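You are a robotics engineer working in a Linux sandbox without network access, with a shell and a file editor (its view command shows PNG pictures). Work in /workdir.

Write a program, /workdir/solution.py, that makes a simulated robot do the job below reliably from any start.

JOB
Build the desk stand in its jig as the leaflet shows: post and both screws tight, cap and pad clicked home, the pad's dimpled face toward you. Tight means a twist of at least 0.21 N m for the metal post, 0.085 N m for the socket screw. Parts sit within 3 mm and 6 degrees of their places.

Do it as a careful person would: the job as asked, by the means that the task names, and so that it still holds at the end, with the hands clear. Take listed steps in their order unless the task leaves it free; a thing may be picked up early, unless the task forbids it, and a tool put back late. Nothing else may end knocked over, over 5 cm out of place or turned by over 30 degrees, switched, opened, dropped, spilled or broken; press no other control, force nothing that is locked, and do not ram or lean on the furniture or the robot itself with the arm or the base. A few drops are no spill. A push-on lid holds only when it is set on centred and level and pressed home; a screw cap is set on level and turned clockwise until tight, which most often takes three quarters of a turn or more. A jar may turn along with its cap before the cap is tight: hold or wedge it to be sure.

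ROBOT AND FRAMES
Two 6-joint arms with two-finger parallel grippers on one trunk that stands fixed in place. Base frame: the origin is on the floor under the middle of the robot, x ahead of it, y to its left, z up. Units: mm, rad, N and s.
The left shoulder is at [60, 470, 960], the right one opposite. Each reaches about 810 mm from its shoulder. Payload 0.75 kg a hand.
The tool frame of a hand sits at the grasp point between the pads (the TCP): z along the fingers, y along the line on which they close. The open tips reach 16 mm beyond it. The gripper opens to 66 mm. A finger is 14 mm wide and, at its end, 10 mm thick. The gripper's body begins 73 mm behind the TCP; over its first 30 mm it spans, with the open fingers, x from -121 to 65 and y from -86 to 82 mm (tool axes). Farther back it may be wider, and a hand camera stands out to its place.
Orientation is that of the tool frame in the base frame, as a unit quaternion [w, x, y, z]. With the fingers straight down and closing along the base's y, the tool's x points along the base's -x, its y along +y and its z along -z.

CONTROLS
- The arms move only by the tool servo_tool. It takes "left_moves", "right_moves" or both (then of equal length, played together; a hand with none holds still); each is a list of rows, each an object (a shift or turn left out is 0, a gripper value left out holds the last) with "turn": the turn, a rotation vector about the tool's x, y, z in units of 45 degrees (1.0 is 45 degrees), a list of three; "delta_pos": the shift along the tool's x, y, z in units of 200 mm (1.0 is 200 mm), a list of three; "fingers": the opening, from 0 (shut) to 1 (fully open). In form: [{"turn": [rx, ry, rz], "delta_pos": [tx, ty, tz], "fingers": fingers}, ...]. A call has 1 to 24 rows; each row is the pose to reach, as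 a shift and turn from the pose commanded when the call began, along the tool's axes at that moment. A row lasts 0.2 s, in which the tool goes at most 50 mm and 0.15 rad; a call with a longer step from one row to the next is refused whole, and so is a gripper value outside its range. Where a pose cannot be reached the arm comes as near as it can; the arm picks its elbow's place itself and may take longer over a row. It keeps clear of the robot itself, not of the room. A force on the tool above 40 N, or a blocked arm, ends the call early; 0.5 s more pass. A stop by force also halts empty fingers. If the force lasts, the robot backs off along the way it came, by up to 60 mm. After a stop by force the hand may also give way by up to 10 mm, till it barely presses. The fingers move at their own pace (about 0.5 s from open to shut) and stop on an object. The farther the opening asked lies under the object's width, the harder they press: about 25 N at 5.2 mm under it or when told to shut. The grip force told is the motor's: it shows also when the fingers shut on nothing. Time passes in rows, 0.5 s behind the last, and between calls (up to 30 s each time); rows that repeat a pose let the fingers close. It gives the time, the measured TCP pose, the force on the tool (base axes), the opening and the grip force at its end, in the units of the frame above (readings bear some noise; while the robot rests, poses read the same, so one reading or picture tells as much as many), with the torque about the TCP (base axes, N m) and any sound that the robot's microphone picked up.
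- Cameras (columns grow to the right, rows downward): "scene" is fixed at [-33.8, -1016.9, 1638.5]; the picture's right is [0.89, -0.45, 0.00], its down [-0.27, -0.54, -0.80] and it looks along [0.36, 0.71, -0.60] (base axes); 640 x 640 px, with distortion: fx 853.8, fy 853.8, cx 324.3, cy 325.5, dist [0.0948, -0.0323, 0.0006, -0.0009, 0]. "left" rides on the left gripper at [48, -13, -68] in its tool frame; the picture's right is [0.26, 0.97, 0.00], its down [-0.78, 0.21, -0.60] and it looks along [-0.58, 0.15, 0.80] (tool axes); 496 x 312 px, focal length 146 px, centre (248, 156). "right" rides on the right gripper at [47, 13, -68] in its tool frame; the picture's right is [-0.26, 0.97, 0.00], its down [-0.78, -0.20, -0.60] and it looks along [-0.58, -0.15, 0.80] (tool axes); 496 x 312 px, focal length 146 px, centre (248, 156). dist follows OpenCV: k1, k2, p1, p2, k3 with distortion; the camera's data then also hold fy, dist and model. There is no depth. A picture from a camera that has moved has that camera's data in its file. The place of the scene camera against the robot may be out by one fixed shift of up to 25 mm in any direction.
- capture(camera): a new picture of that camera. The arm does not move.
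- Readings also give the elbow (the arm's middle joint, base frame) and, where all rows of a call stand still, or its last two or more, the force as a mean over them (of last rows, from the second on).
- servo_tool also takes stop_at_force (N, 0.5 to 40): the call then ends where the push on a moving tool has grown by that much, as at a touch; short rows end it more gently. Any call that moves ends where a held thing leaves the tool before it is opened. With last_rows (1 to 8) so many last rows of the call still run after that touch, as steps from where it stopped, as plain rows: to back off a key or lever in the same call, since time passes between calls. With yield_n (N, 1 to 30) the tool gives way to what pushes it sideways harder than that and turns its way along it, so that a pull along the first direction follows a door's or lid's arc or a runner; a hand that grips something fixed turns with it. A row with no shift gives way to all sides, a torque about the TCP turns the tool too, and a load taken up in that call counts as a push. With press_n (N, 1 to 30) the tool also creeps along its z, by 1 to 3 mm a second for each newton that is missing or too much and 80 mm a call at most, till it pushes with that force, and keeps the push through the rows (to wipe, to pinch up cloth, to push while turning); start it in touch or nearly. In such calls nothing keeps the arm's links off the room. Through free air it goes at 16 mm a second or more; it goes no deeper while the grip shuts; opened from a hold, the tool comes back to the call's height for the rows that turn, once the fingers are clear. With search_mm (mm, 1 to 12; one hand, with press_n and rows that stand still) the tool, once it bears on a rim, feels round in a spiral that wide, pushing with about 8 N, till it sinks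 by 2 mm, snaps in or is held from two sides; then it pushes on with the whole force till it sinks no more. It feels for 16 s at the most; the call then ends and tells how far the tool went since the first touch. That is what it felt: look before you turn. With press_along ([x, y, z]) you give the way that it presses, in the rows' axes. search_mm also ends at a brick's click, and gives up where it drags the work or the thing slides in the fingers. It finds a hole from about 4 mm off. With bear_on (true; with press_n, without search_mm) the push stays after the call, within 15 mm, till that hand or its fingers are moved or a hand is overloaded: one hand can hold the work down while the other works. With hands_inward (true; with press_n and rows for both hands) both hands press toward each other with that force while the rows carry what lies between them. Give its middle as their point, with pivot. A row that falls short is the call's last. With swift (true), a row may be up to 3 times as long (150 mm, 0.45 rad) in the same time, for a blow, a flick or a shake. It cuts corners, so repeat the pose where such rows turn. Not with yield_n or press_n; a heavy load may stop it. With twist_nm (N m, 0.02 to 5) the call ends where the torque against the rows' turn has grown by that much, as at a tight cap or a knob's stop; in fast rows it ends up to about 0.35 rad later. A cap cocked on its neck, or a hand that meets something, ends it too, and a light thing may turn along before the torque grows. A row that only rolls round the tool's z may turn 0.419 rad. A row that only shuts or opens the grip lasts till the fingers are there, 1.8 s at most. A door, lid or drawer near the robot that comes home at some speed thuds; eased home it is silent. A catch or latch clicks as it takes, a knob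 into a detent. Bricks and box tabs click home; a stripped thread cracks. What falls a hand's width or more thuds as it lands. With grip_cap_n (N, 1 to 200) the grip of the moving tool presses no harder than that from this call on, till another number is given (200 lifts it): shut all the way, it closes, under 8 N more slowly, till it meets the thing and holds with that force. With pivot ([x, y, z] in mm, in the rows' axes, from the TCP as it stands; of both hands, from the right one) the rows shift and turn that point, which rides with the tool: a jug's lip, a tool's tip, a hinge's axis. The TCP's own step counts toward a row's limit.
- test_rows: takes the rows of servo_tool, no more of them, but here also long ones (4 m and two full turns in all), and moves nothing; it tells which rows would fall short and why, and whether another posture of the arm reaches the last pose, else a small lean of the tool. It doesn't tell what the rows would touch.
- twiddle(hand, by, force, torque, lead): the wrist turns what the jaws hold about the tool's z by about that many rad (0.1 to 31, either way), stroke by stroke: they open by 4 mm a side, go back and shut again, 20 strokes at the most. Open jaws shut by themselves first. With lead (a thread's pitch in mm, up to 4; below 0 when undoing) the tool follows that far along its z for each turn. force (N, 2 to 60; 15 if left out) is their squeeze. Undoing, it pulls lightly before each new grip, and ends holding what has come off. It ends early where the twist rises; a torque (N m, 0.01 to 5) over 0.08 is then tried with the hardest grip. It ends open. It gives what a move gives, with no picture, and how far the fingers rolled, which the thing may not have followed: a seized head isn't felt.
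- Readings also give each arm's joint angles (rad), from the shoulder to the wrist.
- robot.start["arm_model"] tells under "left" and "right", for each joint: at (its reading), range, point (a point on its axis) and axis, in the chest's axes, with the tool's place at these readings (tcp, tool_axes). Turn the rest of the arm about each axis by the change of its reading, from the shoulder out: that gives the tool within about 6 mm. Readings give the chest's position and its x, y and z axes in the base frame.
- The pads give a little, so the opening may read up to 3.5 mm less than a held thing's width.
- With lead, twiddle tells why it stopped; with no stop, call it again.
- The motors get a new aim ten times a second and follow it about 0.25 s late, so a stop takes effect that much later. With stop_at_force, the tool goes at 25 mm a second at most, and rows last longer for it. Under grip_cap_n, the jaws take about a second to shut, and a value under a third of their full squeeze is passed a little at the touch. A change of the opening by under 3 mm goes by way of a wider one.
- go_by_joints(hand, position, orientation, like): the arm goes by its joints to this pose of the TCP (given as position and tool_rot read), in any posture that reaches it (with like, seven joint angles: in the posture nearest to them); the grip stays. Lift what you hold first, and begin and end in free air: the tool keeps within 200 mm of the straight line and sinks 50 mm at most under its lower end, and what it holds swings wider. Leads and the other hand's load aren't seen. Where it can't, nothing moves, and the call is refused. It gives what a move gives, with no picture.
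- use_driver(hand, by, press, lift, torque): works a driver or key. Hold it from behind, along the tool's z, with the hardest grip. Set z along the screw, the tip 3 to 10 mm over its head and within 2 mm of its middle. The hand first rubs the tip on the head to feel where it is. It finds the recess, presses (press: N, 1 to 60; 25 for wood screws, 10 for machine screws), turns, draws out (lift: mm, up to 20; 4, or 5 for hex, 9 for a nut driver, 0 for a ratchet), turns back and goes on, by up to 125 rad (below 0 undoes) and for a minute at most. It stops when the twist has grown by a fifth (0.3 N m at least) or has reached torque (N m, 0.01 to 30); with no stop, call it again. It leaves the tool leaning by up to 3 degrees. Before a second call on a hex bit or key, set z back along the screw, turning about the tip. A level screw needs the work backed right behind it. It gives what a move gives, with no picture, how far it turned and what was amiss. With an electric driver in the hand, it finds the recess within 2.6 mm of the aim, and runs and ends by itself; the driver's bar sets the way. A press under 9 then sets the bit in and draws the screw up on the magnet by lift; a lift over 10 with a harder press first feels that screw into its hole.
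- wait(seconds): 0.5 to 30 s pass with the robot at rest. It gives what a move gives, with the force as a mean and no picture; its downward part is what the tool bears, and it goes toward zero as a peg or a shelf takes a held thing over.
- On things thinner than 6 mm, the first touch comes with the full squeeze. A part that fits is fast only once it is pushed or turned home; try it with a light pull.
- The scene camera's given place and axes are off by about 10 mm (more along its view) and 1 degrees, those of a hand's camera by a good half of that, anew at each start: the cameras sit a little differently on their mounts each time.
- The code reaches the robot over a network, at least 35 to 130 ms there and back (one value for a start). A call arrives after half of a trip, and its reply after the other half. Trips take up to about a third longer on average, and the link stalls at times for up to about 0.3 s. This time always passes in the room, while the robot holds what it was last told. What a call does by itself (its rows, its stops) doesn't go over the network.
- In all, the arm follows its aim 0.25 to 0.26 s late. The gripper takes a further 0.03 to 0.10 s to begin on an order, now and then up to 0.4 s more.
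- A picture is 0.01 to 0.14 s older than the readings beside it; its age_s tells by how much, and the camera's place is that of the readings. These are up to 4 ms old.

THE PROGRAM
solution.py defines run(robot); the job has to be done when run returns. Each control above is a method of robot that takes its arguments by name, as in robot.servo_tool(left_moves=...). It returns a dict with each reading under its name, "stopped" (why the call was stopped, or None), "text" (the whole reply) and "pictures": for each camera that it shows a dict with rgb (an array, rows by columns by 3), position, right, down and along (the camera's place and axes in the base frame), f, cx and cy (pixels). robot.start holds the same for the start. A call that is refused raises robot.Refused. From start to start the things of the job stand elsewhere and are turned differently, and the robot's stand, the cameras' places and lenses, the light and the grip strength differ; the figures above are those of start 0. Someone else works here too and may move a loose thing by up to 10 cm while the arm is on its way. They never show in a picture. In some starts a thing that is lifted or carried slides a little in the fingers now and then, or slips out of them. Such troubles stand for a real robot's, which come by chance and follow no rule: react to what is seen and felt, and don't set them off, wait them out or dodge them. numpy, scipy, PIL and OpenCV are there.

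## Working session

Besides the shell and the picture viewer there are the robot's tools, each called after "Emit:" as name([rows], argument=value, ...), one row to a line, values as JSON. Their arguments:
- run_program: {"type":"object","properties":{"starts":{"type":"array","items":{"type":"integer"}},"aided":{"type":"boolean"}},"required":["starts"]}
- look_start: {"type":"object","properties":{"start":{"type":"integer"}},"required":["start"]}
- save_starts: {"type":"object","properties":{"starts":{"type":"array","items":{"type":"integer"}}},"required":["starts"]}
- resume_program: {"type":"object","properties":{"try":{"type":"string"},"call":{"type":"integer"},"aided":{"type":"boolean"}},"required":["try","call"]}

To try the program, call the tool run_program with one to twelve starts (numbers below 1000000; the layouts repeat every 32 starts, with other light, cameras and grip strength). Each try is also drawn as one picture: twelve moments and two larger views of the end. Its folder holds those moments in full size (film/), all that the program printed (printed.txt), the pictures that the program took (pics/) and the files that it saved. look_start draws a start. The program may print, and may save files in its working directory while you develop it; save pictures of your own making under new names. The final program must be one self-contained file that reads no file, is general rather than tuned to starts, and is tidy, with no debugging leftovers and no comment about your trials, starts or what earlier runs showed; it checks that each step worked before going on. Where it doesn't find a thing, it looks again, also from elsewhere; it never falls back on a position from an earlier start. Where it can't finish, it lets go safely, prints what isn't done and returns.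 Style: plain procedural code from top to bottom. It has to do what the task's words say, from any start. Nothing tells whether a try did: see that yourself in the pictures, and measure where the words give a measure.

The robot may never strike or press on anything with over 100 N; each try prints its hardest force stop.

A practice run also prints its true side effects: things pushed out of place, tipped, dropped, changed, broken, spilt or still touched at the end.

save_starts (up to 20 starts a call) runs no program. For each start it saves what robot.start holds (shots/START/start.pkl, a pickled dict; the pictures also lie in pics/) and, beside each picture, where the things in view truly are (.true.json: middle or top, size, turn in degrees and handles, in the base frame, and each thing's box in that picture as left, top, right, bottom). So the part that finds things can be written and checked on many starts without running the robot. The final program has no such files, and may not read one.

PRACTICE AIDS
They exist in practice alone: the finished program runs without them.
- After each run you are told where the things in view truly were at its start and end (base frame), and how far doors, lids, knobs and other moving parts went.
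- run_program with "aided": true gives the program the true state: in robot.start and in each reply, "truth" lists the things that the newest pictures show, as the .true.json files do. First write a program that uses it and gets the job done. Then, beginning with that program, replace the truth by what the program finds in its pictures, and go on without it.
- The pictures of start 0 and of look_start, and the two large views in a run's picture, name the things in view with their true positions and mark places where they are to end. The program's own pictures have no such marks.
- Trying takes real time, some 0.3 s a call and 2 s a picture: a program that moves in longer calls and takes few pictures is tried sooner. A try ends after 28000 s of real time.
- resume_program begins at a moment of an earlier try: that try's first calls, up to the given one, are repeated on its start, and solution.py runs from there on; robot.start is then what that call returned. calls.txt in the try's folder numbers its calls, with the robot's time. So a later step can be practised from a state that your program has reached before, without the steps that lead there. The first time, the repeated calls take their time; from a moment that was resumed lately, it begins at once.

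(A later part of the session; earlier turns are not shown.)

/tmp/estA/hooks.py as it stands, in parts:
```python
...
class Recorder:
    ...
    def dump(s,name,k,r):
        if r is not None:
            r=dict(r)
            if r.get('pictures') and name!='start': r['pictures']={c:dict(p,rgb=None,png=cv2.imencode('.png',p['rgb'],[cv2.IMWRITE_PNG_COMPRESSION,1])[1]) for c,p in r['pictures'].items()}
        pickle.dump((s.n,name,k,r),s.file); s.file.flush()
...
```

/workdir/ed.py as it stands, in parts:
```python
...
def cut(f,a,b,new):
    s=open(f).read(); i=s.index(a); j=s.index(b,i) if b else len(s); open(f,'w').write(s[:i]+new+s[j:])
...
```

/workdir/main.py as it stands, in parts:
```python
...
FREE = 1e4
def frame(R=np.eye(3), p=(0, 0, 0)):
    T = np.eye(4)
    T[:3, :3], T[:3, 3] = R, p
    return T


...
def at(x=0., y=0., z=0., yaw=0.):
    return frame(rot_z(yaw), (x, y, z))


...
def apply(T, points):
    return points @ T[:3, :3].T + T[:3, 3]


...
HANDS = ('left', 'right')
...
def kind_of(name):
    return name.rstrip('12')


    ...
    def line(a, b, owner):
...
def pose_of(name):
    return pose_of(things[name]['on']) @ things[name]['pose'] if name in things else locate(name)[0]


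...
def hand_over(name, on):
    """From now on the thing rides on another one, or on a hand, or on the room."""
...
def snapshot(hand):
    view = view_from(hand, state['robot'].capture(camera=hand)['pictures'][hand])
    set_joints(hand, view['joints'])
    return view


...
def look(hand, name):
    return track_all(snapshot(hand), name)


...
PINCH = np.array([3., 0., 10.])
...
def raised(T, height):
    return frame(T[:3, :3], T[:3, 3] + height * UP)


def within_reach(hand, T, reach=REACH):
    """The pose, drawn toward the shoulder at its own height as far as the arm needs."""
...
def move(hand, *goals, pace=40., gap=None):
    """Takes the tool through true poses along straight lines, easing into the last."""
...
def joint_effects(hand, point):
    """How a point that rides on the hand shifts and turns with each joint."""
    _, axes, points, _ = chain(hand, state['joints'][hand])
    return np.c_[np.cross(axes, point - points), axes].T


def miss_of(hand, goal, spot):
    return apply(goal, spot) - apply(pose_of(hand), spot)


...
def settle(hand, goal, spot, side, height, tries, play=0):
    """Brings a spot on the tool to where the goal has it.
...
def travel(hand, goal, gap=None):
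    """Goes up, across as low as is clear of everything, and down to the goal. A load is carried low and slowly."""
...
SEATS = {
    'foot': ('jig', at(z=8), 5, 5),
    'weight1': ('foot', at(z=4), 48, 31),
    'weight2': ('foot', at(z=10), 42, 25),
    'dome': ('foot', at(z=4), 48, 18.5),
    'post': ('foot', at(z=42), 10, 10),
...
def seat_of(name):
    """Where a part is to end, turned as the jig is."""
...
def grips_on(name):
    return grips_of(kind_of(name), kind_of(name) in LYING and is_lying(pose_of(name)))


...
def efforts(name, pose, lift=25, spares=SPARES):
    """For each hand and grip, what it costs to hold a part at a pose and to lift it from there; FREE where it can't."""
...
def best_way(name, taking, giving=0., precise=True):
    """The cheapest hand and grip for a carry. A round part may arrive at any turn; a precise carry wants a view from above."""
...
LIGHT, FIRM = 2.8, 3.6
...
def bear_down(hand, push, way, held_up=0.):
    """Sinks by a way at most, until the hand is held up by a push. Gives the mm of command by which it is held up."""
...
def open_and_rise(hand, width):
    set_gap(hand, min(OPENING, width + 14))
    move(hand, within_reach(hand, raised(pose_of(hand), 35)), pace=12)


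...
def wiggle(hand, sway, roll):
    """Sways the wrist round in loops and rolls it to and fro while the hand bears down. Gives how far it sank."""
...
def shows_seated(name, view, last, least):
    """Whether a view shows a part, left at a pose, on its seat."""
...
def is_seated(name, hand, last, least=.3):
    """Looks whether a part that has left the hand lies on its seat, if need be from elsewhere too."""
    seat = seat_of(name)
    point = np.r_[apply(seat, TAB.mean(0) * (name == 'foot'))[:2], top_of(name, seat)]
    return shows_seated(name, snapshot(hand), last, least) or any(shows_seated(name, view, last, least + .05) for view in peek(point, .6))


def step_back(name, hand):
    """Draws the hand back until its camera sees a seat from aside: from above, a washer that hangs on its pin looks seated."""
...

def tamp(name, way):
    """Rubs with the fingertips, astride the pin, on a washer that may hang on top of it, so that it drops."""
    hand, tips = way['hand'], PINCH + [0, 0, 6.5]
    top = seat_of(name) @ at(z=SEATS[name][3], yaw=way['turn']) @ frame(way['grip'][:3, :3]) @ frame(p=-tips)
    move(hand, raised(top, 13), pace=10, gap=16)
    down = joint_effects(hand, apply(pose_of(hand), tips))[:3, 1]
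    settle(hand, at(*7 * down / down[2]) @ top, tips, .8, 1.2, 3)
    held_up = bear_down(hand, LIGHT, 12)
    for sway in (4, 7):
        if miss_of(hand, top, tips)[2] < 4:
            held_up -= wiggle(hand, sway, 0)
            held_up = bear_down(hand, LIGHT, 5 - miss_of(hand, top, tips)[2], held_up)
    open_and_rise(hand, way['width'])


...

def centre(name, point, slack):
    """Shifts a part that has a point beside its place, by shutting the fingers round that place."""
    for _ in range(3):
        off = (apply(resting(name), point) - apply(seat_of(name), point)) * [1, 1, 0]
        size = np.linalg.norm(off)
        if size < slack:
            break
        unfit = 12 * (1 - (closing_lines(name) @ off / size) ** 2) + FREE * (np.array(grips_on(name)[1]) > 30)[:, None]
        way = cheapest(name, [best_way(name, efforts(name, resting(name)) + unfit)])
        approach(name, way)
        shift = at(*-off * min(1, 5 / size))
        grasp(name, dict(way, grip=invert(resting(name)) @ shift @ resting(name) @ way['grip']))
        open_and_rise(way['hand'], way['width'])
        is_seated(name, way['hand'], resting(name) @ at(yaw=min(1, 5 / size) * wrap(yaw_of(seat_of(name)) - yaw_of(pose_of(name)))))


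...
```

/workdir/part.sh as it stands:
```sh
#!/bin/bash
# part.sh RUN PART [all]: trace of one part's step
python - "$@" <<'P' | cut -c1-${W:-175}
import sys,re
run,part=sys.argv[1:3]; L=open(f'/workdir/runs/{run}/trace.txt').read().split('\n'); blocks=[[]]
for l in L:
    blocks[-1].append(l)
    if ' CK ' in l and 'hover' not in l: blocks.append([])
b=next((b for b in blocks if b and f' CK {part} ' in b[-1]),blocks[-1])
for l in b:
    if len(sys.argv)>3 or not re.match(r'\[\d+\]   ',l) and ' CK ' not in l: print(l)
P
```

Emit:
resume_program(try="045_start7", call=932, aided=true)

```text
start 7: the program ran to its end; ended at 1267 s after 43 calls; force stops 0; side effects: none; picture: runs/050_start7/film.png
truly, at the start (base frame, mm): foot plate middle [389.0, 122.0, 776.0], turned -66.0 degrees; steel weight middle [515.0, 225.0, 769.0], turned -90.0 degrees; steel weight middle [515.0, 130.0, 769.0], turned -90.0 degrees; base dome middle [393.0, 259.0, 766.0], turned 74.0 degrees; grip sleeve middle [678.0, 235.0, 790.0], turned 163.0 degrees; arm collar middle [365.0, -419.0, 765.0], turned 81.0 degrees; swivel arm middle [432.0, -322.0, 766.0], turned -82.0 degrees; pad holder middle [563.0, -254.0, 766.0], turned -105.0 degrees; nylon washer middle [546.0, 36.0, 767.0], turned -89.0 degrees; brass cup washer middle [547.0, -50.0, 769.0], turned -89.0 degrees; nylon washer middle [546.0, -7.0, 767.0], turned -89.0 degrees; brass cup washer middle [548.0, -93.0, 769.0], turned -89.0 degrees; metal post middle [605.0, 235.0, 805.0], turned 22.0 degrees; post cap middle [371.0, -295.0, 757.0], turned 18.0 degrees; sample charging pad middle [579.0, -420.0, 820.0], turned -87.0 degrees; socket screw middle [472.0, -4.0, 767.0], turned 137.0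 degrees
truly, at the end (base frame, mm): foot plate middle [410.0, -45.0, 784.0], turned -90.0 degrees; base dome middle [416.0, -45.0, 778.0], turned 44.0 degrees; grip sleeve middle [415.0, -45.0, 835.0], turned 119.0 degrees; arm collar middle [416.0, -65.0, 892.0], turned -90.0 degrees; swivel arm middle [415.0, -138.0, 908.0], turned -91.0 degrees; pad holder middle [563.0, -254.0, 766.0], turned -105.0 degrees; brass cup washer middle [415.0, -94.0, 908.0], turned 149.0 degrees; nylon washer middle [415.0, -183.0, 907.0], turned -72.0 degrees; brass cup washer middle [546.0, -93.0, 769.0], turned -88.0 degrees; metal post middle [416.0, -45.0, 850.0], turned -28.0 degrees; post cap middle [416.0, -45.0, 905.0], turned 61.0 degrees; sample charging pad middle [579.0, -420.0, 820.0], turned -87.0 degrees; socket screw middle [472.0, -4.0, 767.0], turned 137.0 degrees; socket screw middle [576.0, -146.0, 765.0], turned 75.0 degrees; fastener board middle [545.0, -69.0, 761.0], turned -88.0 degrees; blue test lead middle [426.0, 470.0, 752.0]
```

```bash
cd /workdir; cat nyl_results.txt
```

```text
046_start7 {'s': [0, 0], 'm': 'b'} | down (0.8 -0.5 14.7) h1.2:z923/t9 | free:z907/t1 | seen True
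047_start7 {'s': [1.5, 0], 'm': 'b'} | down (0.8 -0.7 13.5) h-1.0:z922/t8 | free:z907/t1 | seen True
048_start7 {'s': [-2, 0], 'm': 'b'} | down (-2.1 -1.1 15.9) h2.8:z925/t7 | free: | seen False
049_start7 {'s': [0, 2], 'm': 'b'} | down (0.8 1.5 15.9) h1.4:z926/t6 | free:z922/t38 | seen False | tamp:z907/t1 | seen True
050_start7 {'s': [0, -2], 'm': 'b'} | down (-0.4 -2.5 16.4) h1.1:z925/t10 | free:z922/t47 | seen False | tamp:z907/t1 | seen True
```

```bash
cd /workdir; python - <<'EOF'
import json
json.dump([dict(s=s,m='w') for s in ([-2,0],[0,2],[0,-2])],open('/workdir/variants.json','w'))
EOF
```

```text
(no output)
```

Emit:
resume_program(try="045_start7", call=932, aided=true)

```text
start 7: the program ran to its end; ended at 1251 s after 29 calls; force stops 0; side effects: none; picture: runs/051_start7/film.png
truly, at the start (base frame, mm): foot plate middle [389.0, 122.0, 776.0], turned -66.0 degrees; steel weight middle [515.0, 225.0, 769.0], turned -90.0 degrees; steel weight middle [515.0, 130.0, 769.0], turned -90.0 degrees; base dome middle [393.0, 259.0, 766.0], turned 74.0 degrees; grip sleeve middle [678.0, 235.0, 790.0], turned 163.0 degrees; arm collar middle [365.0, -419.0, 765.0], turned 81.0 degrees; swivel arm middle [432.0, -322.0, 766.0], turned -82.0 degrees; pad holder middle [563.0, -254.0, 766.0], turned -105.0 degrees; nylon washer middle [546.0, 36.0, 767.0], turned -89.0 degrees; brass cup washer middle [547.0, -50.0, 769.0], turned -89.0 degrees; nylon washer middle [546.0, -7.0, 767.0], turned -89.0 degrees; brass cup washer middle [548.0, -93.0, 769.0], turned -89.0 degrees; metal post middle [605.0, 235.0, 805.0], turned 22.0 degrees; post cap middle [371.0, -295.0, 757.0], turned 18.0 degrees; sample charging pad middle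 [579.0, -420.0, 820.0], turned -87.0 degrees; socket screw middle [472.0, -4.0, 767.0], turned 137.0 degrees
truly, at the end (base frame, mm): foot plate middle [409.0, -45.0, 784.0], turned -90.0 degrees; base dome middle [415.0, -45.0, 778.0], turned 44.0 degrees; grip sleeve middle [415.0, -45.0, 835.0], turned 119.0 degrees; arm collar middle [415.0, -65.0, 892.0], turned -92.0 degrees; swivel arm middle [414.0, -139.0, 908.0], turned -90.0 degrees; pad holder middle [563.0, -254.0, 766.0], turned -105.0 degrees; brass cup washer middle [414.0, -94.0, 908.0], turned 149.0 degrees; nylon washer middle [383.0, -183.0, 759.0], turned -124.0 degrees; brass cup washer middle [546.0, -93.0, 769.0], turned -88.0 degrees; metal post middle [415.0, -45.0, 850.0], turned -29.0 degrees; post cap middle [416.0, -45.0, 905.0], turned 61.0 degrees; sample charging pad middle [579.0, -420.0, 820.0], turned -87.0 degrees; socket screw middle [472.0, -4.0, 767.0], turned 137.0 degrees; socket screw middle [576.0, -146.0, 765.0], turned 75.0 degrees; fastener board middle [545.0, -69.0, 761.0], turned -88.0 degrees; blue test lead middle [426.0, 470.0, 752.0]
```

Emit:
resume_program(try="045_start7", call=932, aided=true)

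```text
start 7: the program ran to its end; ended at 1254 s after 33 calls; force stops 0; side effects: none; picture: runs/052_start7/film.png
truly, at the start (base frame, mm): foot plate middle [389.0, 122.0, 776.0], turned -66.0 degrees; steel weight middle [515.0, 225.0, 769.0], turned -90.0 degrees; steel weight middle [515.0, 130.0, 769.0], turned -90.0 degrees; base dome middle [393.0, 259.0, 766.0], turned 74.0 degrees; grip sleeve middle [678.0, 235.0, 790.0], turned 163.0 degrees; arm collar middle [365.0, -419.0, 765.0], turned 81.0 degrees; swivel arm middle [432.0, -322.0, 766.0], turned -82.0 degrees; pad holder middle [563.0, -254.0, 766.0], turned -105.0 degrees; nylon washer middle [546.0, 36.0, 767.0], turned -89.0 degrees; brass cup washer middle [547.0, -50.0, 769.0], turned -89.0 degrees; nylon washer middle [546.0, -7.0, 767.0], turned -89.0 degrees; brass cup washer middle [548.0, -93.0, 769.0], turned -89.0 degrees; metal post middle [605.0, 235.0, 805.0], turned 22.0 degrees; post cap middle [371.0, -295.0, 757.0], turned 18.0 degrees; sample charging pad middle [579.0, -420.0, 820.0], turned -87.0 degrees; socket screw middle [472.0, -4.0, 767.0], turned 137.0 degrees
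truly, at the end (base frame, mm): foot plate middle [410.0, -45.0, 784.0], turned -90.0 degrees; base dome middle [415.0, -45.0, 778.0], turned 44.0 degrees; grip sleeve middle [415.0, -45.0, 835.0], turned 119.0 degrees; arm collar middle [416.0, -65.0, 892.0], turned -88.0 degrees; swivel arm middle [416.0, -139.0, 908.0], turned -92.0 degrees; pad holder middle [563.0, -254.0, 766.0], turned -105.0 degrees; brass cup washer middle [416.0, -90.0, 909.0], turned 150.0 degrees; nylon washer middle [415.0, -184.0, 907.0], turned -86.0 degrees; brass cup washer middle [546.0, -93.0, 769.0], turned -88.0 degrees; metal post middle [416.0, -45.0, 850.0], turned -28.0 degrees; post cap middle [416.0, -45.0, 905.0], turned 61.0 degrees; sample charging pad middle [579.0, -420.0, 820.0], turned -87.0 degrees; socket screw middle [472.0, -4.0, 767.0], turned 137.0 degrees; socket screw middle [576.0, -146.0, 765.0], turned 75.0 degrees; fastener board middle [545.0, -69.0, 761.0], turned -88.0 degrees; blue test lead middle [426.0, 470.0, 752.0]
```

Emit:
resume_program(try="045_start7", call=932, aided=true)

```text
start 7: the program ran to its end; ended at 1258 s after 37 calls; force stops 0; side effects: none; picture: runs/053_start7/film.png
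truly, at the start (base frame, mm): foot plate middle [389.0, 122.0, 776.0], turned -66.0 degrees; steel weight middle [515.0, 225.0, 769.0], turned -90.0 degrees; steel weight middle [515.0, 130.0, 769.0], turned -90.0 degrees; base dome middle [393.0, 259.0, 766.0], turned 74.0 degrees; grip sleeve middle [678.0, 235.0, 790.0], turned 163.0 degrees; arm collar middle [365.0, -419.0, 765.0], turned 81.0 degrees; swivel arm middle [432.0, -322.0, 766.0], turned -82.0 degrees; pad holder middle [563.0, -254.0, 766.0], turned -105.0 degrees; nylon washer middle [546.0, 36.0, 767.0], turned -89.0 degrees; brass cup washer middle [547.0, -50.0, 769.0], turned -89.0 degrees; nylon washer middle [546.0, -7.0, 767.0], turned -89.0 degrees; brass cup washer middle [548.0, -93.0, 769.0], turned -89.0 degrees; metal post middle [605.0, 235.0, 805.0], turned 22.0 degrees; post cap middle [371.0, -295.0, 757.0], turned 18.0 degrees; sample charging pad middle [579.0, -420.0, 820.0], turned -87.0 degrees; socket screw middle [472.0, -4.0, 767.0], turned 137.0 degrees
truly, at the end (base frame, mm): foot plate middle [409.0, -45.0, 784.0], turned -90.0 degrees; base dome middle [415.0, -45.0, 778.0], turned 44.0 degrees; grip sleeve middle [415.0, -45.0, 835.0], turned 119.0 degrees; arm collar middle [415.0, -65.0, 892.0], turned -91.0 degrees; swivel arm middle [415.0, -138.0, 908.0], turned -90.0 degrees; pad holder middle [563.0, -254.0, 766.0], turned -105.0 degrees; brass cup washer middle [415.0, -91.0, 909.0], turned 150.0 degrees; nylon washer middle [363.0, -208.0, 759.0], turned -43.0 degrees; brass cup washer middle [546.0, -93.0, 769.0], turned -88.0 degrees; metal post middle [416.0, -45.0, 850.0], turned -29.0 degrees; post cap middle [416.0, -45.0, 905.0], turned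 61.0 degrees; sample charging pad middle [579.0, -420.0, 820.0], turned -87.0 degrees; socket screw middle [472.0, -4.0, 767.0], turned 137.0 degrees; socket screw middle [576.0, -146.0, 765.0], turned 75.0 degrees; fastener board middle [545.0, -69.0, 761.0], turned -88.0 degrees; blue test lead middle [426.0, 470.0, 752.0]
```

```bash
cd /workdir; tail -3 nyl_results.txt
```

```text
051_start7 {'s': [-2, 0], 'm': 'w'} | down (-1.6 -0.5 14.9) h2.9:z925/t6 | wig (-2.9 -2.1 11.6):z924/t23 | down (-3.4 -1.7 11.5) h-0.2:z924/t23 | free: | seen False
052_start7 {'s': [0, 2], 'm': 'w'} | down (0.8 1.8 16.1) h2.7:z926/t6 | wig (0.8 0.6 12.0):z922/t9 | down (-0.1 1.0 12.0) h-0.9:z922/t9 | free:z907/t1 | seen True
053_start7 {'s': [0, -2], 'm': 'w'} | down (-0.1 -2.2 16.6) h2.2:z925/t11 | wig (-0.7 -3.2 14.0):z923/t39 | down (-1.3 -3.0 13.9) h-0.5:z923/t39 | free: | seen False
```

```bash
cd /workdir; cp sol_full.py solution.py; ./part.sh 045_start3 nylon1 | cut -c1-200 | head -70; cat src/p5_finding.py
```

```text
[682] PLAN nylon1 right cost 5.0 tilt 24 w 24  
[687] approach nylon1 True 0.71 est[542 -60 766] err(-0.8 0.9 -0.1) tilt 0
[705] grasp nylon1 right gap 23.3 F 7.6
[707] pick nylon1   gap 23.3 est[542 -60 794] err(-0.3 1.0 0.9) tilt 0
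[712] bring nylon1  (1.0 0.6 26.9) gap 23.3 est[ 365 -145  915] err(0.0 -1.1 0.9) tilt 5
[746] (1.0 0.6 26.9) lined (1.2 2.0 22.5) play (0.2 -0.1 0.4 0.9 0.5 -0.0)
s6:3.9 s3:1.9 s2:0.4 [752] insert nylon1 4.3881277691662035 (1.2 0.6 16.4) gap 23.3 est[ 365 -145  905] err(-0.8 -2.0 5.6) tilt 21
[756] shows_seated nylon1 False 0.36 lie(0.1 -0.1 -0.1 0.3 -0.1 179.8) est[ 364 -145  888] err(-2.5 -1.5 -3.9) tilt 43
s6:3.7 s4:2.4 [765] go_by_joints  pop F [-3.7, -4.5, 3.5] gap 16.7 
s2:2.6 s3:0.7 [769]  wiggle 4.0: 4.2 
[771] tamp nylon1   est[ 364 -145  888] err(0.5 0.5 -3.9) tilt 36
[773] shows_seated nylon1 False 0.36 lie(0.3 -0.4 -0.5 0.2 -0.2 177.3) est[ 361 -146  888] err(-1.8 0.1 -4.4) tilt 36
[775] shows_seated nylon1 False 0.32 lie(0.3 -0.0 -0.5 0.3 0.0 179.7) est[ 361 -146  887] err(-1.5 -0.1 -5.0) tilt 36
[775] let_go nylon1 False  est[ 361 -146  887] err(-1.5 -0.1 -5.0) tilt 36
[775] !! Trouble: the nylon1 is not on its seat
[776] shows_seated nylon1 False 0.40 lie(-0.1 0.7 0.9 -0.3 0.6 -179.8) est[ 363 -146  888] err(-0.3 0.3 -3.7) tilt 36
[778] shows_seated nylon1 False 0.34 lie(0.1 0.4 -0.4 0.2 -0.1 179.7) est[ 363 -146  887] err(-0.5 0.3 -4.7) tilt 36
[782] seen_close nylon1 True [ 362. -146.  907.] 37 38 36 40 39  est[ 366 -145  892] err(2.7 1.2 0.2) tilt 36
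[782] find_again nylon1   est[ 366 -145  892] err(2.7 1.2 0.2) tilt 36
[782] PLAN nylon1 right cost 2.5 tilt 12 w 24  
[786] approach nylon1 True 0.40 est[ 365 -144  892] err(2.0 2.0 -0.1) tilt 36
[804] grasp nylon1 right gap 23.3 F 6.6
[805] order servo_tool RuntimeError('the nylon1 slipped out') None
[805] !! Trouble: the nylon1 slipped out
[810] shows_seated nylon1 False 0.52 lie(0.3 0.1 -0.4 -0.0 0.1 -0.9) est[ 361 -146  887] err(-8.9 -1.3 5.0) tilt 75
[812] shows_seated nylon1 False 0.46 lie(0.3 -0.1 -0.7 -0.0 0.3 -0.5) est[ 361 -146  886] err(-9.5 -1.3 4.2) tilt 75
[816] seen_close nylon1 False [ 361. -146.  906.] 33 35 42 43  
[839] seen_close nylon1 False [240. -14. 750.] 7 7  
[845] seen_close nylon1 False [240. -30. 750.] 10 10  
[854] seen_close nylon1 False [450. -62. 750.] 8  
[907] seen_close nylon1 False [354. -62. 758.] 37  
[911] seen_close nylon1 False [374. -62. 758.] 33  
[917] seen_close nylon1 False [ 524. -276.  756.] 22 28  
[922] seen_close nylon1 False [240. 344. 750.] 9  
[926] seen_close nylon1 False [240. 304. 750.] 10  
[931] seen_close nylon1 False [ 242. -524.  750.] 11  
[935] seen_close nylon1 False [ 242. -542.  750.] 11  
[935] !! Trouble: the nylon1 is not to be seen
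[936] shows_seated nylon1 False 0.00 lie(-0.0 -0.0 -0.0 -0.0 0.0 -0.0) est[ 360 -146  888] err(-9.6 -1.3 5.6) tilt 75
[938] shows_seated nylon1 False 0.51 lie(-0.1 0.4 -0.3 -0.2 0.1 -0.1) est[ 361 -146  887] err(-8.8 -1.0 5.1) tilt 75
[942] seen_close nylon1 False [ 361. -146.  906.] 32 35 41 41  
[954] !! ENOUGH time

# ---------------------------------------------------------------- finding

CELL, SURE = 2., .36
GROUNDS, PERCHES = TABLE + np.array([0, 6, 8]), TABLE + np.array([4, 12, 18])
BENCH = (230, 810, -590, 430)
# Where the hands look from: x, y, heading and tilt in degrees.
STATIONS = {
    'right': [(340, -430, 0, 0), (340, -240, -20, 0), (340, -120, 30, 0), (340, 0, 0, 0), (440, -10, 35, 15), (440, -130, -10, 15),
              (520, -130, 20, 30), (440, -280, 20, 15), (540, -280, -15, 30), (640, -350, -25, 18), (650, -480, 25, 18),
              (550, -450, 0, 30), (440, -450, -20, 15)],
    'left': [(340, 340, 0, 0), (340, 190, 20, 0), (340, 60, -30, 0), (340, -30, 0, 0), (440, 0, -35, 15), (520, 50, -20, 30),
             (440, 130, 10, 15), (540, 180, 15, 30), (550, 330, 0, 30), (440, 320, -10, 15)]}
ACROSS = np.arange(-130, -49, 2.) * DEG
# How the tones (mat, dark, unlike all round it, and a constant) speak for a thing: on its top and round its foot.
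TONES = dict.fromkeys(('foot', 'dome', 'sleeve', 'collar', 'cap', 'holder', 'pad'), ((0, 1, 0, 0), (0, -1, 0, 0)))
TONES.update(dict.fromkeys(FIXTURES, ((-1, -1, 0, 1), (1, 0, 0, -1))))
TONES.update(dict.fromkeys(('post', 'weight', 'nylon', 'cup'), ((-1, -1, 0, 1), (0, -1, 0, 0))))
TONES.update(arm=((-1, 0, 0, 1), (1, 0, 0, -1)), screw=((0, 0, 3, 0), (0, -1, -1, 0)))


def recall(view):
    """Sets the arm's readings back to those of an earlier view and gives the camera's pose."""
    set_joints(view['hand'], view['joints'])
    return locate_camera(view['hand'])[0]


def tones_of(view):
    """For each pixel: how much it is mat, dark, and a small spot unlike its surroundings."""
    colour = cv2.GaussianBlur(view['rgb'].astype(np.float32), (0, 0), .6)
    green = (colour[..., 1] - colour[..., 0]) / (colour[..., 1] + 15)
    mat = view['free'] & (green > .25) & (colour[..., 1] > 70)
    mat_green, mat_light = (np.median(green[mat]), np.median(colour[mat, 1])) if mat.sum() > 300 else (.5, 160)
    dark = np.clip((.8 - colour[..., 1] / mat_light) / .25, 0, 1)
    usual = cv2.medianBlur(view['rgb'], 21)
    mat = np.clip(2 * green / mat_green - .6, 0, 1) * (1 - dark)
    odd = (np.clip(4 * abs(colour - usual).max(2) / (usual[..., 1] + mat_light / 4), 0, 1) * (1 - mat)).astype(np.float32)
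    ends = [np.round(10 * np.array([np.cos(a), np.sin(a)])).astype(int) for a in np.arange(0, 180, 11.25) * DEG]
    strokes = [cv2.line(np.zeros((21, 21), np.uint8), (10 - end).tolist(), (10 + end).tolist(), 1) for end in ends]
    spot = odd - np.max([cv2.morphologyEx(odd, cv2.MORPH_OPEN, stroke) for stroke in strokes], axis=0)
    return np.dstack([mat, dark, spot * (usual[..., 1] > .6 * mat_light), view['free']]).astype(np.float32)


def unexplained(view):
    """What a view shows beyond the known things: tones, with the plates passing for mat, and the rays through both ends of each edge."""
    camera, tones, shown = recall(view), tones_of(view), np.ones(view['free'].shape, np.uint8)

    def paint(image, name, solid, value):
        ahead = apply(invert(camera) @ pose_of(name), outline_of([solid]))
        if (ahead[:, 2] > 15).any():
            cv2.fillConvexPoly(image, cv2.convexHull(project(view, ahead[ahead[:, 2] > 15]).round().astype(np.int32)), value)
        return image

    for name in FIXTURES if 'rack' in things else ():
        tones[..., 0] = paint(tones[..., 0].copy(), name, SHAPES[name][0], 1)
    for name in things:
        for solid in SHAPES[kind_of(name)][name in FIXTURES:]:
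            paint(shown, name, solid, 0)
    shown = cv2.erode(shown, np.ones((3, 3)))
    tones[..., 3] *= shown
    rows, columns = np.nonzero(view['edges'].any(2) * shown)
    double = view['edges'][rows, columns] @ [1, 1j]
    pixels = np.array([np.c_[columns - k * np.sin(np.angle(double) / 2), rows + k * np.cos(np.angle(double) / 2)] for k in (0, 1)])
    rays = np.dstack([(pixels - view['centre']) / view['f'], np.ones(pixels.shape[:2])]) @ camera[:3, :3].T
    return dict(view, camera=camera, tones=(255 * tones.clip(0, 1)).astype(np.uint8), strengths=abs(double),
                slopes=rays[..., :2] @ [1, 1j] / np.maximum(-rays[..., 2], .05))


def plan_views(views, box, blur):
    views = [unexplained(view) for view in views]
    return functools.cache(lambda height: plan_view(views, height, box, blur))


def plan_view(views, height, box, blur):
    """The views' edges, as doubled angles, and their tones, laid on a level plane and averaged."""
    xs, ys = np.arange(box[0], box[1], CELL), np.arange(box[2], box[3], CELL)
    grid = np.dstack([*np.meshgrid(xs, ys, indexing='ij'), np.full((len(xs), len(ys)), height)]).astype(np.float32)
    edges, tones, cover = 0, 0, 1e-3
    for view in views:
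        camera = view['camera']
        drop = np.float32(camera[2, 3] - height)
        start, end = camera[:2, 3] @ [1, 1j] + drop * view['slopes']
        i, j = ((start.real - box[0]) / CELL).round().astype(int), ((start.imag - box[2]) / CELL).round().astype(int)
        on = (i >= 0) & (i < len(xs)) & (j >= 0) & (j < len(ys))
        marks = (view['strengths'] * (end - start) ** 2 / (abs(end - start) * CELL + 1e-9))[on]
        laid = np.dstack([np.bincount((i * len(ys) + j)[on], part, grid.size // 3).reshape(grid.shape[:2])
                          for part in (marks.real, marks.imag)]).astype(np.float32)
        ahead = apply(invert(camera).astype(np.float32), grid)
        shown = cv2.remap(view['tones'], *project(view, ahead).astype(np.float32).transpose(2, 0, 1), cv2.INTER_LINEAR) / np.float32(255)
        weight = shown[..., 3:] * np.clip(drop / np.linalg.norm(ahead, axis=2, keepdims=True), 0, 1) ** 4
        edges, tones, cover = edges + weight * widened(laid, blur / CELL), tones + weight * shown[..., :3], cover + weight
    return np.dstack([edges / (cover + .1), tones / (cover + [0, 0, .15])]).astype(np.float16)


@functools.cache
def template(kind, lying):
    """What a kind of thing shows in plan views: level edges with their weights, points on its top, points round its foot."""
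    solids, radius, lie = SHAPES[kind], BALL[kind][1], LYING[kind] if lying else np.eye(4)
    points, ways = edge_points(solids, apply(invert(lie), FREE * UP), max(2., radius / 9))
    eyes = apply(invert(lie), np.array([(150 * np.cos(a), 150 * np.sin(a), 300) for a in np.arange(6) * 60 * DEG]))
    weights = np.mean([~hidden(solids, points, eye, -.15) for eye in eyes], axis=0) ** 2
    points, ways = apply(lie, points), ways @ lie[:3, :3].T
    keep = (weights > .1) & (abs(ways[:, 2]) < .5)
    span, heights = np.linspace(-radius - 7, radius + 7, 41), np.arange(.5, top_of(kind, lie))
    floor = np.c_[np.repeat(span, 41), np.tile(span, 41), np.zeros(41 * 41)] + middle_of(kind, lie) * [1, 1, 0]
    away = np.array([clearance(solids, apply(invert(lie), floor + height * UP)) for height in heights])
    tops = (floor + np.outer(((away < 0) * heights[:, None]).max(0) + .5, UP))[away.min(0) < -min(1, heights[-1] / 4)]
    around = floor[(away.min(0) > 3) & (away.min(0) < 5 + radius / 12)]
    return (points[keep], ways[keep] @ [1, 1j, 0], weights[keep] / weights[keep].sum(),
            tops[::len(tops) // 25 + 1], around[::len(around) // 25 + 1])


def sightings(kind, plans, box, yaws, base=TABLE, count=4, lying=False):
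    """The free places in a box where a kind of thing fits the plan views best: (merit, pose)."""
    points, ways, weights, tops, around = template(kind, lying)
    border, shape = int(2 * BALL[kind][1] / CELL) + 8, plans(TABLE).shape[:2]

    @functools.cache
    def padded(height, layer):
        plan = plans(height).astype(np.float32)
        image = plan[..., layer] if layer < 2 else plan[..., 2:] @ np.float32(TONES[kind][layer - 2][:3]) + TONES[kind][layer - 2][3]
        return np.pad(image, border)

    def add(merit, points, yaw, layer, shares):
        cells = (points @ rot_z(yaw).T / CELL).round().astype(int) + border
        for (i, j, _), height, share in zip(cells, np.round((base + points[:, 2]) / 3) * 3, np.broadcast_to(shares, len(points))):
            cv2.scaleAdd(padded(height, layer)[i:i + shape[0], j:j + shape[1]], share, merit, merit)

    best, best_yaw = np.full(shape, -1, np.float32), np.zeros(shape)
    for yaw in yaws:
        merit = np.zeros(shape, np.float32)
        double = weights * (ways * np.exp(1j * yaw)) ** 2
        add(merit, points, yaw, 0, double.real)
        add(merit, points, yaw, 1, double.imag)
        add(merit, tops, yaw, 2, .3 / len(tops))
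        add(merit, around, yaw, 3, .3 / len(around))
        best_yaw[merit > best] = yaw
        best = np.maximum(best, merit)
    best[cv2.blur(mat_in(plans), (border, border)) < .15] = -1
    found = []
    for _ in range(80):
        i, j = np.unravel_index(best.argmax(), shape)
        pose = at(box[0] + i * CELL, box[2] + j * CELL, base, best_yaw[i, j]) @ (LYING[kind] if lying else np.eye(4))
        if (ground(middle_of(kind, pose)) == base or base in PERCHES) and has_room(kind, pose):
            found.append((best[i, j], pose))
        cv2.circle(best, (int(j), int(i)), 7, -1, -1)
        if len(found) == count:
            break
    return found


def mat_in(plans):
    return plans(TABLE)[..., 2].astype(np.float32)


def ground(point):
    """The height of the table or of the plate that lies at a point."""
    for name in FIXTURES:
        plate = SHAPES[name][0]
        if name in things and clearance([plate], apply(invert(pose_of(name)), point) * [1, 1, 0]) < 1.5:
            return TABLE + plate[4]
    return TABLE


def grounded(name, pose):
    """The pose in which a part rests on the ground at its place."""
    pose = levelled(name, pose)
    return raised(pose, ground(middle_of(name, pose)) - apply(pose, OUTLINE[kind_of(name)])[:, 2].min())


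def has_room(name, pose):
    """Whether a thing at a pose stays clear of all other known things; a part may lie over a plate, or round a peg of its board."""
    points = np.vstack([apply(pose, OUTLINE[kind_of(name)]), middle_of(name, pose)])
    points[:, 2] = np.maximum(points[:, 2], TABLE + (2.5 if name in FIXTURES else 9.5))
    return room_round(points[:-1], [name]).min() > -2 and room_round(points[-1:], [name, 'tray', 'board'])[0] > -2


def refine(views, names, least=.3):
    for view in views:
        recall(view)
        for name in names:
            track(view, name, least)


def find_jig(views):
    box, found = (230, 620, -400, 220), []
    for view in views:
        if view['middling']:
            found += [(*best, recall(view)) for best in sightings('jig', plan_views([view], box, 5), box, ACROSS[::2], count=1)]
    _, pose, camera = max(found, key=lambda best: best[0])
    put('jig', None, pose, spread(20, .1, .1, 5))
    refine(sorted(views, key=lambda view: np.linalg.norm(recall(view)[:2, 3] - camera[:2, 3])), ['jig'], .35)


def find_fixtures(plans):
    find_leaflet(mat_in(plans))
    for name in FIXTURES[1:]:
        put(name, None, sightings(name, plans, BENCH, ACROSS, count=1)[0][1], spread(4, .1, .1, 2))


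def find_leaflet(mat):
    cells, found = np.dstack(np.mgrid[-125:126, -125:126, :1][..., 0]) * CELL, []
    for yaw in np.arange(-105, -74) * DEG:
        local = cells @ rot_z(yaw)
        away = clearance([block(0, 50, -1, 1, 420, 100)], local)
        inside, rim = away < 0, (away > 0) & (away < 12) & (local[..., 1] < 30)
        merit = cv2.filter2D(mat, -1, rim / rim.sum() - inside / inside.sum())
        i, j = np.unravel_index(merit.argmax(), merit.shape)
        found.append((merit[i, j], at(BENCH[0] + i * CELL, BENCH[2] + j * CELL, TABLE, yaw)))
    state['leaflet'] = max(found, key=lambda best: best[0])[1]


def backing(name, pose, views, doubt=(2.5, 5)):
    """How well the nearest views bear out a part at a pose, give or take a doubt."""
    supports = []
    for view in sorted(views, key=lambda view: np.linalg.norm(recall(view)[:3, 3] - pose[:3, 3])):
        found = match(view, recall(view), name, pose, shift_doubt(name, pose, *doubt))
        supports += [found['support']] if found else []
        if len(supports) == 4:
            break
    return sum(supports) / max(len(supports), min(len(views), 2))


def likely_poses(name, views, plans, box, fallen=False):
    """The places where the views show a loose part, from the best on: (merit, pose). A fallen one may be perched on something."""
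    kind = kind_of(name)
    things.pop(name, None)
    counts = (12, 12, 10) if kind == 'screw' else (5,) if not fallen else (4, 2, 2) if kind in SMALL else (4, 2, 2, 2, 2, 2)
    found = [(merit + 1.5 * backing(name, pose, views, (2.5, 5, 4 if base in PERCHES else .1)), pose)
             for lying in {False, fallen and kind in LYING} for base, count in zip([*GROUNDS, *PERCHES], counts)
             for merit, pose in sightings(kind, plans, box, [0] if kind in ROUND and not lying else ANY_WAY, base, count, lying)]
    ranked = []
    for merit, pose in sorted(found, key=lambda best: -best[0]):
        if all(apart(name, pose, name, other) > 12 for _, other in ranked):
            ranked.append((merit, pose))
    return ranked


def apart(name, pose, other, other_pose):
    return np.linalg.norm((middle_of(name, pose) - middle_of(other, other_pose))[:2])


def share_out(names, views, plans):
    """Gives parts that look alike the places that fit them best in all."""
    def worth(choice):
        pairs = itertools.combinations([(name, pose) for name, (_, pose) in zip(names, choice)], 2)
        return sum(merit for merit, _ in choice) - sum(apart(*a, *b) < 38 for a, b in pairs) * FREE

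    choices = itertools.product(*[likely_poses(name, views, plans, BENCH) for name in names])
    for name, (_, pose) in zip(names, max(choices, key=worth, default=())):
        put_loose(name, pose)


def tour(hand, stations, heights):
    """Takes a view from each station, at the first of some heights that is free."""
    park(OTHER[hand])
    views = []
    for x, y, heading, tilt in stations:
        poses = [within_reach(hand, tool_pose((x, y, height), heading * DEG, tilt * DEG), 584) for height in heights]
        for T in [T for T in poses if can_be_at(hand, T)][:1]:
            travel(hand, T, gap=OPENING)
            views.append(dict(snapshot(hand), middling=x < 400 and abs(y) < 130))
            track_all(views[-1], None)
    return views


def can_be_at(hand, T):
    return joints_allow(hand, T) and arm_room(hand, [T], OPENING)[0] > 8


def peek(point, aside):
    """Takes a hand to a close look at a point, from aside by an angle. Gives that view in a list, or no view."""
    choices = []
    for hand, turn, tilt, back in itertools.product(HANDS, np.arange(-120, 121, 30) * DEG, np.arange(0, 49, 12) * DEG, (25, 50, 80, 120)):
        out = point - SHOULDER[hand]
        cost = back / 25 + (tilt / .5) ** 2 + ((turn - aside) / .5) ** 2 + np.linalg.norm(out) / 100
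        choices.append((cost, hand, tool_pose(point, np.arctan2(out[1], out[0]) + turn, tilt) @ at(z=-back)))
    for cost, hand, T in sorted(choices, key=lambda choice: choice[0]):
        if can_be_at(hand, T) and room_round(np.linspace(apply(T, MOUNT[hand][:3, 3]), point, 20)[:-4]).min() > 0:
            park(OTHER[hand])
            travel(hand, T, gap=OPENING)
            view = snapshot(hand)
            track_all(view, None)
            return [view]
    return []


def lies_like(name, pose):
    """A pose, and for a part that can fall over the ways it may stand or lie at that place."""
    if kind_of(name) not in LYING:
        return [pose]
    middle = middle_of(name, pose)
    place = at(*middle[:2], ground(middle))
    return [pose, place] + [place @ at(yaw=yaw) @ LYING[kind_of(name)] for yaw in ANY_WAY[::4]]


def seen_close(name, guesses, height=.1):
    """Looks closely from two sides at a place where a part may be in one of some poses. Keeps the pose that the views bear out."""
    point = np.r_[middle_of(name, guesses[0])[:2], max(top_of(name, pose) for pose in guesses)]
    views, small = peek(point, -.6) + peek(point, .6), kind_of(name) in SMALL
    if views:
        pose = max(guesses, key=lambda pose: backing(name, pose, views, (4, 10, height)))
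        put_loose(name, pose, height if height > 1 else 3 if small else 5)
        refine(views, [name])
        pose, flat = pose_of(name), grounded(name, pose_of(name))
        low = (pose - flat)[2, 3] < 12 if small else (pose - flat)[2, 3] < 3.5 and lean_of(name, pose) < ASKEW
        if height < 1 and low and has_room(name, flat):
            put_loose(name, flat)
            refine(views, [name])
        toned = kind_of(name) != 'nylon' or has_its_tone(views[-1], name, .27)
        if not toned or backing(name, pose_of(name), views, (1, 2, height)) < SURE or height < 1 and not has_room(name, pose_of(name)):
            del things[name]
    take_reply(state['reply'])
    return name in things


def survey():
    """Looks over the bench with both hands and finds everything on it. The screws are so small that they need a close look."""
    things.clear()
    places = find_things([view for hand in HANDS for view in tour(hand, STATIONS[hand], [975])])[:10]
    take_reply(state['reply'])
    empty = []
    for name in SCREWS:
        while places and not seen_close(name, lies_like(name, places[0])):
            empty.append(places.pop(0))
        del places[:1]
    state['lost'].update(zip([name for name in SCREWS if name not in things], empty))


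def find_things(views):
    """Places the fixtures and the larger parts. Gives the likely places of the screws."""
    find_jig(views)
    find_fixtures(plan_views(views, BENCH, 2.5))
    refine(views, FIXTURES, .35)
    put('pad', 'rack', at(z=9), spread(1.5, .3, 1, 1.5))
    for k, number in enumerate('12'):
        put('weight' + number, 'tray', at(-47.5 + 95 * k, 0, 16), spread(.6, .2, .1, 0))
        put('nylon' + number, 'board', at(BOARD_POSTS[k], 0, 16), spread(.4, .2, .1, 0))
        put('cup' + number, 'board', at(BOARD_POSTS[k + 2], 0, 16), spread(.5, .2, .1, 0))
    plans = plan_views(views, BENCH, 2)
    for names in (('dome', 'foot'), ('sleeve', 'post', 'collar', 'cap'), ('arm', 'holder')):
        share_out(names, views, plans)
    refine(views, list(things))
    plans = plan_views(views, BENCH, 1.6)
    state['mat'] = mat_in(plans)
    for name in NAMES[len(FIXTURES):]:
        if name in things and things[name]['on'] is None:
            cells = (apply(pose_of(name), OUTLINE[kind_of(name)])[:, :2] - BENCH[::2]) / CELL
            cv2.fillConvexPoly(state['mat'], cv2.convexHull(cells[:, ::-1].round().astype(np.int32)), 1)
    return [pose for _, pose in likely_poses(SCREWS[0], views, plans, BENCH)]
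```

```bash
cd /workdir; cat > e47.py <<'EOF'
from ed import *
cut(h,'def tamp(name, way):','def centre(name, point, slack):','''def tamp(name, way, depth):
    """Rubs with the fingertips, astride the pin and to a depth below its top, on a washer that hangs there, so that it drops."""
    hand, tips = way['hand'], PINCH + [0, 0, 6.5]

    def top():
        return seat_of(name) @ at(z=SEATS[name][3], yaw=way['turn']) @ frame(way['grip'][:3, :3]) @ frame(p=-tips)

    travel(hand, within_reach(hand, raised(top(), 25)), gap=16)
    look(hand, SEATS[name][0])
    move(hand, raised(top(), 13), pace=10)
    down = joint_effects(hand, apply(pose_of(hand), tips))[:3, 1]
    settle(hand, at(*7 * down / down[2]) @ top(), tips, .8, 1.2, 3)
    held_up = bear_down(hand, LIGHT, 7 + depth)
    for sway in (4, 7):
        if miss_of(hand, top(), tips)[2] < depth - 1:
            held_up -= wiggle(hand, sway, 0)
            held_up = bear_down(hand, LIGHT, depth - miss_of(hand, top(), tips)[2], held_up)
    open_and_rise(hand, way['width'])


def crosswise(name, way):
    """Another way for the hand to stand over a washer's pin, with the fingers closing across their last line."""
    place = raised(seat_of(name), SEATS[name][3] - 5)
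    lines = (place @ grips_on(name)[0])[..., :3, 1] @ (place @ at(yaw=way['turn']) @ way['grip'])[:3, 1]
    costs = efforts(name, place, spares=[0]) + 20 * lines ** 2 + FREE * (np.array(HANDS) != way['hand'])[:, None, None]
    other = best_way(name, costs, precise=False)
    return dict(other, turn=0) if other['cost'] < 30 else way


def let_go(name, way):
    """Opens the hand and looks at the part. Gives whether it lies on its seat."""
    hand, last = way['hand'], pose_of(name)
    hand_over(name, None)
    open_and_rise(hand, way['width'])
    if kind_of(name) == 'nylon':
        step_back(name, hand)
        for depth in (5, 9, 11):
            if shows_seated(name, snapshot(hand), last, .3):
                break
            way = crosswise(name, way) if depth > 5 else way
            tamp(name, way, depth)
            step_back(name, hand)
    return is_seated(name, hand, last)


''')
EOF
cat ed.py; python e47.py; python build.py; sed -n '/^def look(/,/^def [a-z_]*(.*):$/p' main.py | head -20; cat smoke.py | head -60; cat sol_smoke.py
```

```text
def sub(f,a,b,n=1):
    s=open(f).read(); assert a in s,(f,a); open(f,'w').write(s.replace(a,b,n))
def cut(f,a,b,new):
    s=open(f).read(); i=s.index(a); j=s.index(b,i) if b else len(s); open(f,'w').write(s[:i]+new+s[j:])
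g,k,v,m,f,h,j=['src/p%d_%s.py'%(i+1,n) for i,n in enumerate('geometry filter sight motion finding handling job'.split())]
def look(hand, name):
    return track_all(snapshot(hand), name)


# ---------------------------------------------------------------- moving

REACH, SHOULDER_STOP = 594., 1.22
LEAN, ROLL = np.eye(6)[[1, 5]]
RUN_UP = np.array([.55, -.6, -.8, 0, 0, 1.2]) * DEG
STIFFNESS = .8
OVER_LOOSE, LOW_CARRY = TABLE + 130, TABLE + 40
PINCH = np.array([3., 0., 10.])
FINGER_POINTS = np.vstack([np.linspace(a, b, 6) for a, b in (
    ((9.5, 0, 16.5), (22, 7, -55)), ((-5, 0, 16.5), (-23, 6, -46)), ((9.5, 10, 16.5), (19, 24, -28)), ((-5, 10, 16.5), (-19, 24, -28)),
    ((20, 30, -36), (22, 45, -60)), ((-20, 30, -36), (-22, 45, -60)), ((3, 12, 2), (0, 45, -60)))])
# The gripper's rail, its bracket, the hand camera, the mount opposite to it, and the wrist.
BODY_POINTS = np.array([(x, y, z) for xs, ys, zs in (
    ((-34, 0, 34), np.linspace(-86, 86, 9), (-70, -105)), ((-34, 0, 34), (-56, 56), (-124,)), ((50, 65), (-32, 0, 32), (-62, -80, -98)),
    (np.linspace(-121, -50, 5), (-26, 0, 26), (-82, -130)), ((-38, 0, 38), (-30, 0, 30), range(-235, -110, 22)))
    for x in xs for y in ys for z in zs], float)
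"""dev only: runs solution.py on a kinematic dummy to catch plain errors"""
import os,sys,pickle,io,contextlib,traceback,time
os.environ['OPENBLAS_NUM_THREADS']='1'
import numpy as np, main as M
from main import *
class Stop(BaseException): pass
class Dummy:
    class Refused(Exception): pass
    def __init__(s,limit):
        s.start=pickle.load(open('/workdir/shots/0/start.pkl','rb')); s.n=0; s.limit=limit; s.gap={h:66. for h in HANDS}; s.T=None
    def init(s):
        if s.T is None: s.q={h:state['joints'][h].copy() for h in HANDS}; s.T={h:chain(h,s.q[h])[0] for h in HANDS}
    def go(s,h,T):
        s.T[h]=T; a=joints_for(h,T); lag,band=friction(s.q[h]); s.q[h]=np.clip(s.q[h],a+lag-band,a+lag+band)
    def reply(s):
        s.n+=1
        if s.n>s.limit: raise Stop
        r={'stopped':None,'text':'','time':0,'truth':[],'heard':'snap' if M.held_by('left') in CLICKED and M.clicks_due(M.held_by('left'))>0 or M.held_by('right') in CLICKED and M.clicks_due(M.held_by('right'))>0 else 'pop' if s.n==900 else 'snap' if s.n>915 and M.clicks_due()>0 and sys._getframe(7).f_code.co_name in('press_home','sink','_') else ''}
        for h in HANDS:
            T=chain(h,s.q[h])[0]; r.update({h+'_position':list(T[:3,3]),h+'_tool_rot':list(np.roll(Rotation.from_matrix(T[:3,:3]).as_quat(),1)),h+'_force':[0,0,0],h+'_moment':[0,0,.4*(any(f.name=='wind_up' for f in traceback.extract_stack()) or M.things.get('post',{}).get('turned',0)>25 and 'sleeve' not in state['built'])],h+'_finger_gap':s.gap[h],h+'_gripper_force':25,h+'_joint angles':list(np.insert(s.q[h],2,0))})
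        return r
    def servo_tool(s,**k):
        s.init()
        for h in HANDS:
            T0=s.T[h]
            for w in k.get(h+'_moves',[]):
                s.go(h,T0@from_twist(np.r_[np.array(w.get('delta_pos',[0,0,0]))*200,np.array(w.get('turn',[0,0,0]))*45*DEG]))
                if 'fingers' in w: s.gap[h]=w['fingers']*66 or state.get('width',20)
        return s.reply()
    def go_by_joints(s,hand,position,orientation,like=None):
        s.init(); s.go(hand,frame(Rotation.from_quat(np.roll(orientation,-1)).as_matrix(),position)); return s.reply()
    def wait(s,seconds): s.init(); return s.reply()
    def capture(s,camera):
        s.init(); s.n+=1; p=dict(s.start['pictures'][camera]); C=chain(camera,s.q[camera])[0]@state['mount'][camera]
        p.update(rgb=np.full_like(p['rgb'],120),position=C[:3,3],right=C[:3,0],down=C[:3,1],along=C[:3,2]); return {'pictures':{camera:p},'stopped':None}
os.environ['NOSHOT']='1'
if len(sys.argv)<4: M.track=lambda *a,**k:{'support':.6}; M.backing=lambda *a:.6; M.has_its_tone=lambda *a:True
import solution
os.makedirs('/tmp/smoke',exist_ok=True); os.chdir('/tmp/smoke'); out=io.StringIO(); t=time.time()
try:
    with contextlib.redirect_stdout(out): solution.run(Dummy(int(sys.argv[1]) if len(sys.argv)>1 else 400))
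except Stop: pass
except Exception: traceback.print_exc(limit=-3)
print(out.getvalue()[-int(sys.argv[2]) if len(sys.argv)>2 else -300:],'%.0f s'%(time.time()-t))
import sys,os,pickle; os.environ['OPENBLAS_NUM_THREADS']='1'; sys.path.insert(0,'/workdir')
import main as M, hooks
import tracer as tr
def run(robot):
    s,t=pickle.load(open(__import__('glob').glob('/tmp/sv_0*_start%s.pkl'%os.environ.get('ST','0'))[0],'rb')); M.state.update(drags=0,missed=[],dropped=None,lost={},done=[]); M.state.update(s); M.things.update(t); M.state['robot']=hooks.Recorder(robot,0)
    tr.CAP['troubles']=40
    M.state['reply']['time']=0
    if os.environ.get('LIE'):
        for n in ('post','sleeve','screw1','screw2'):
            P=M.pose_of(n); M.put_loose(n,M.at(*P[:3,3],float(os.environ['LIE']))@M.LYING[M.kind_of(n)])
    def f():
        M.persist(M.clear_jig)
        M.build(M.SEATS)
        M.persist(M.withdraw)
    tr.guard(f)
```

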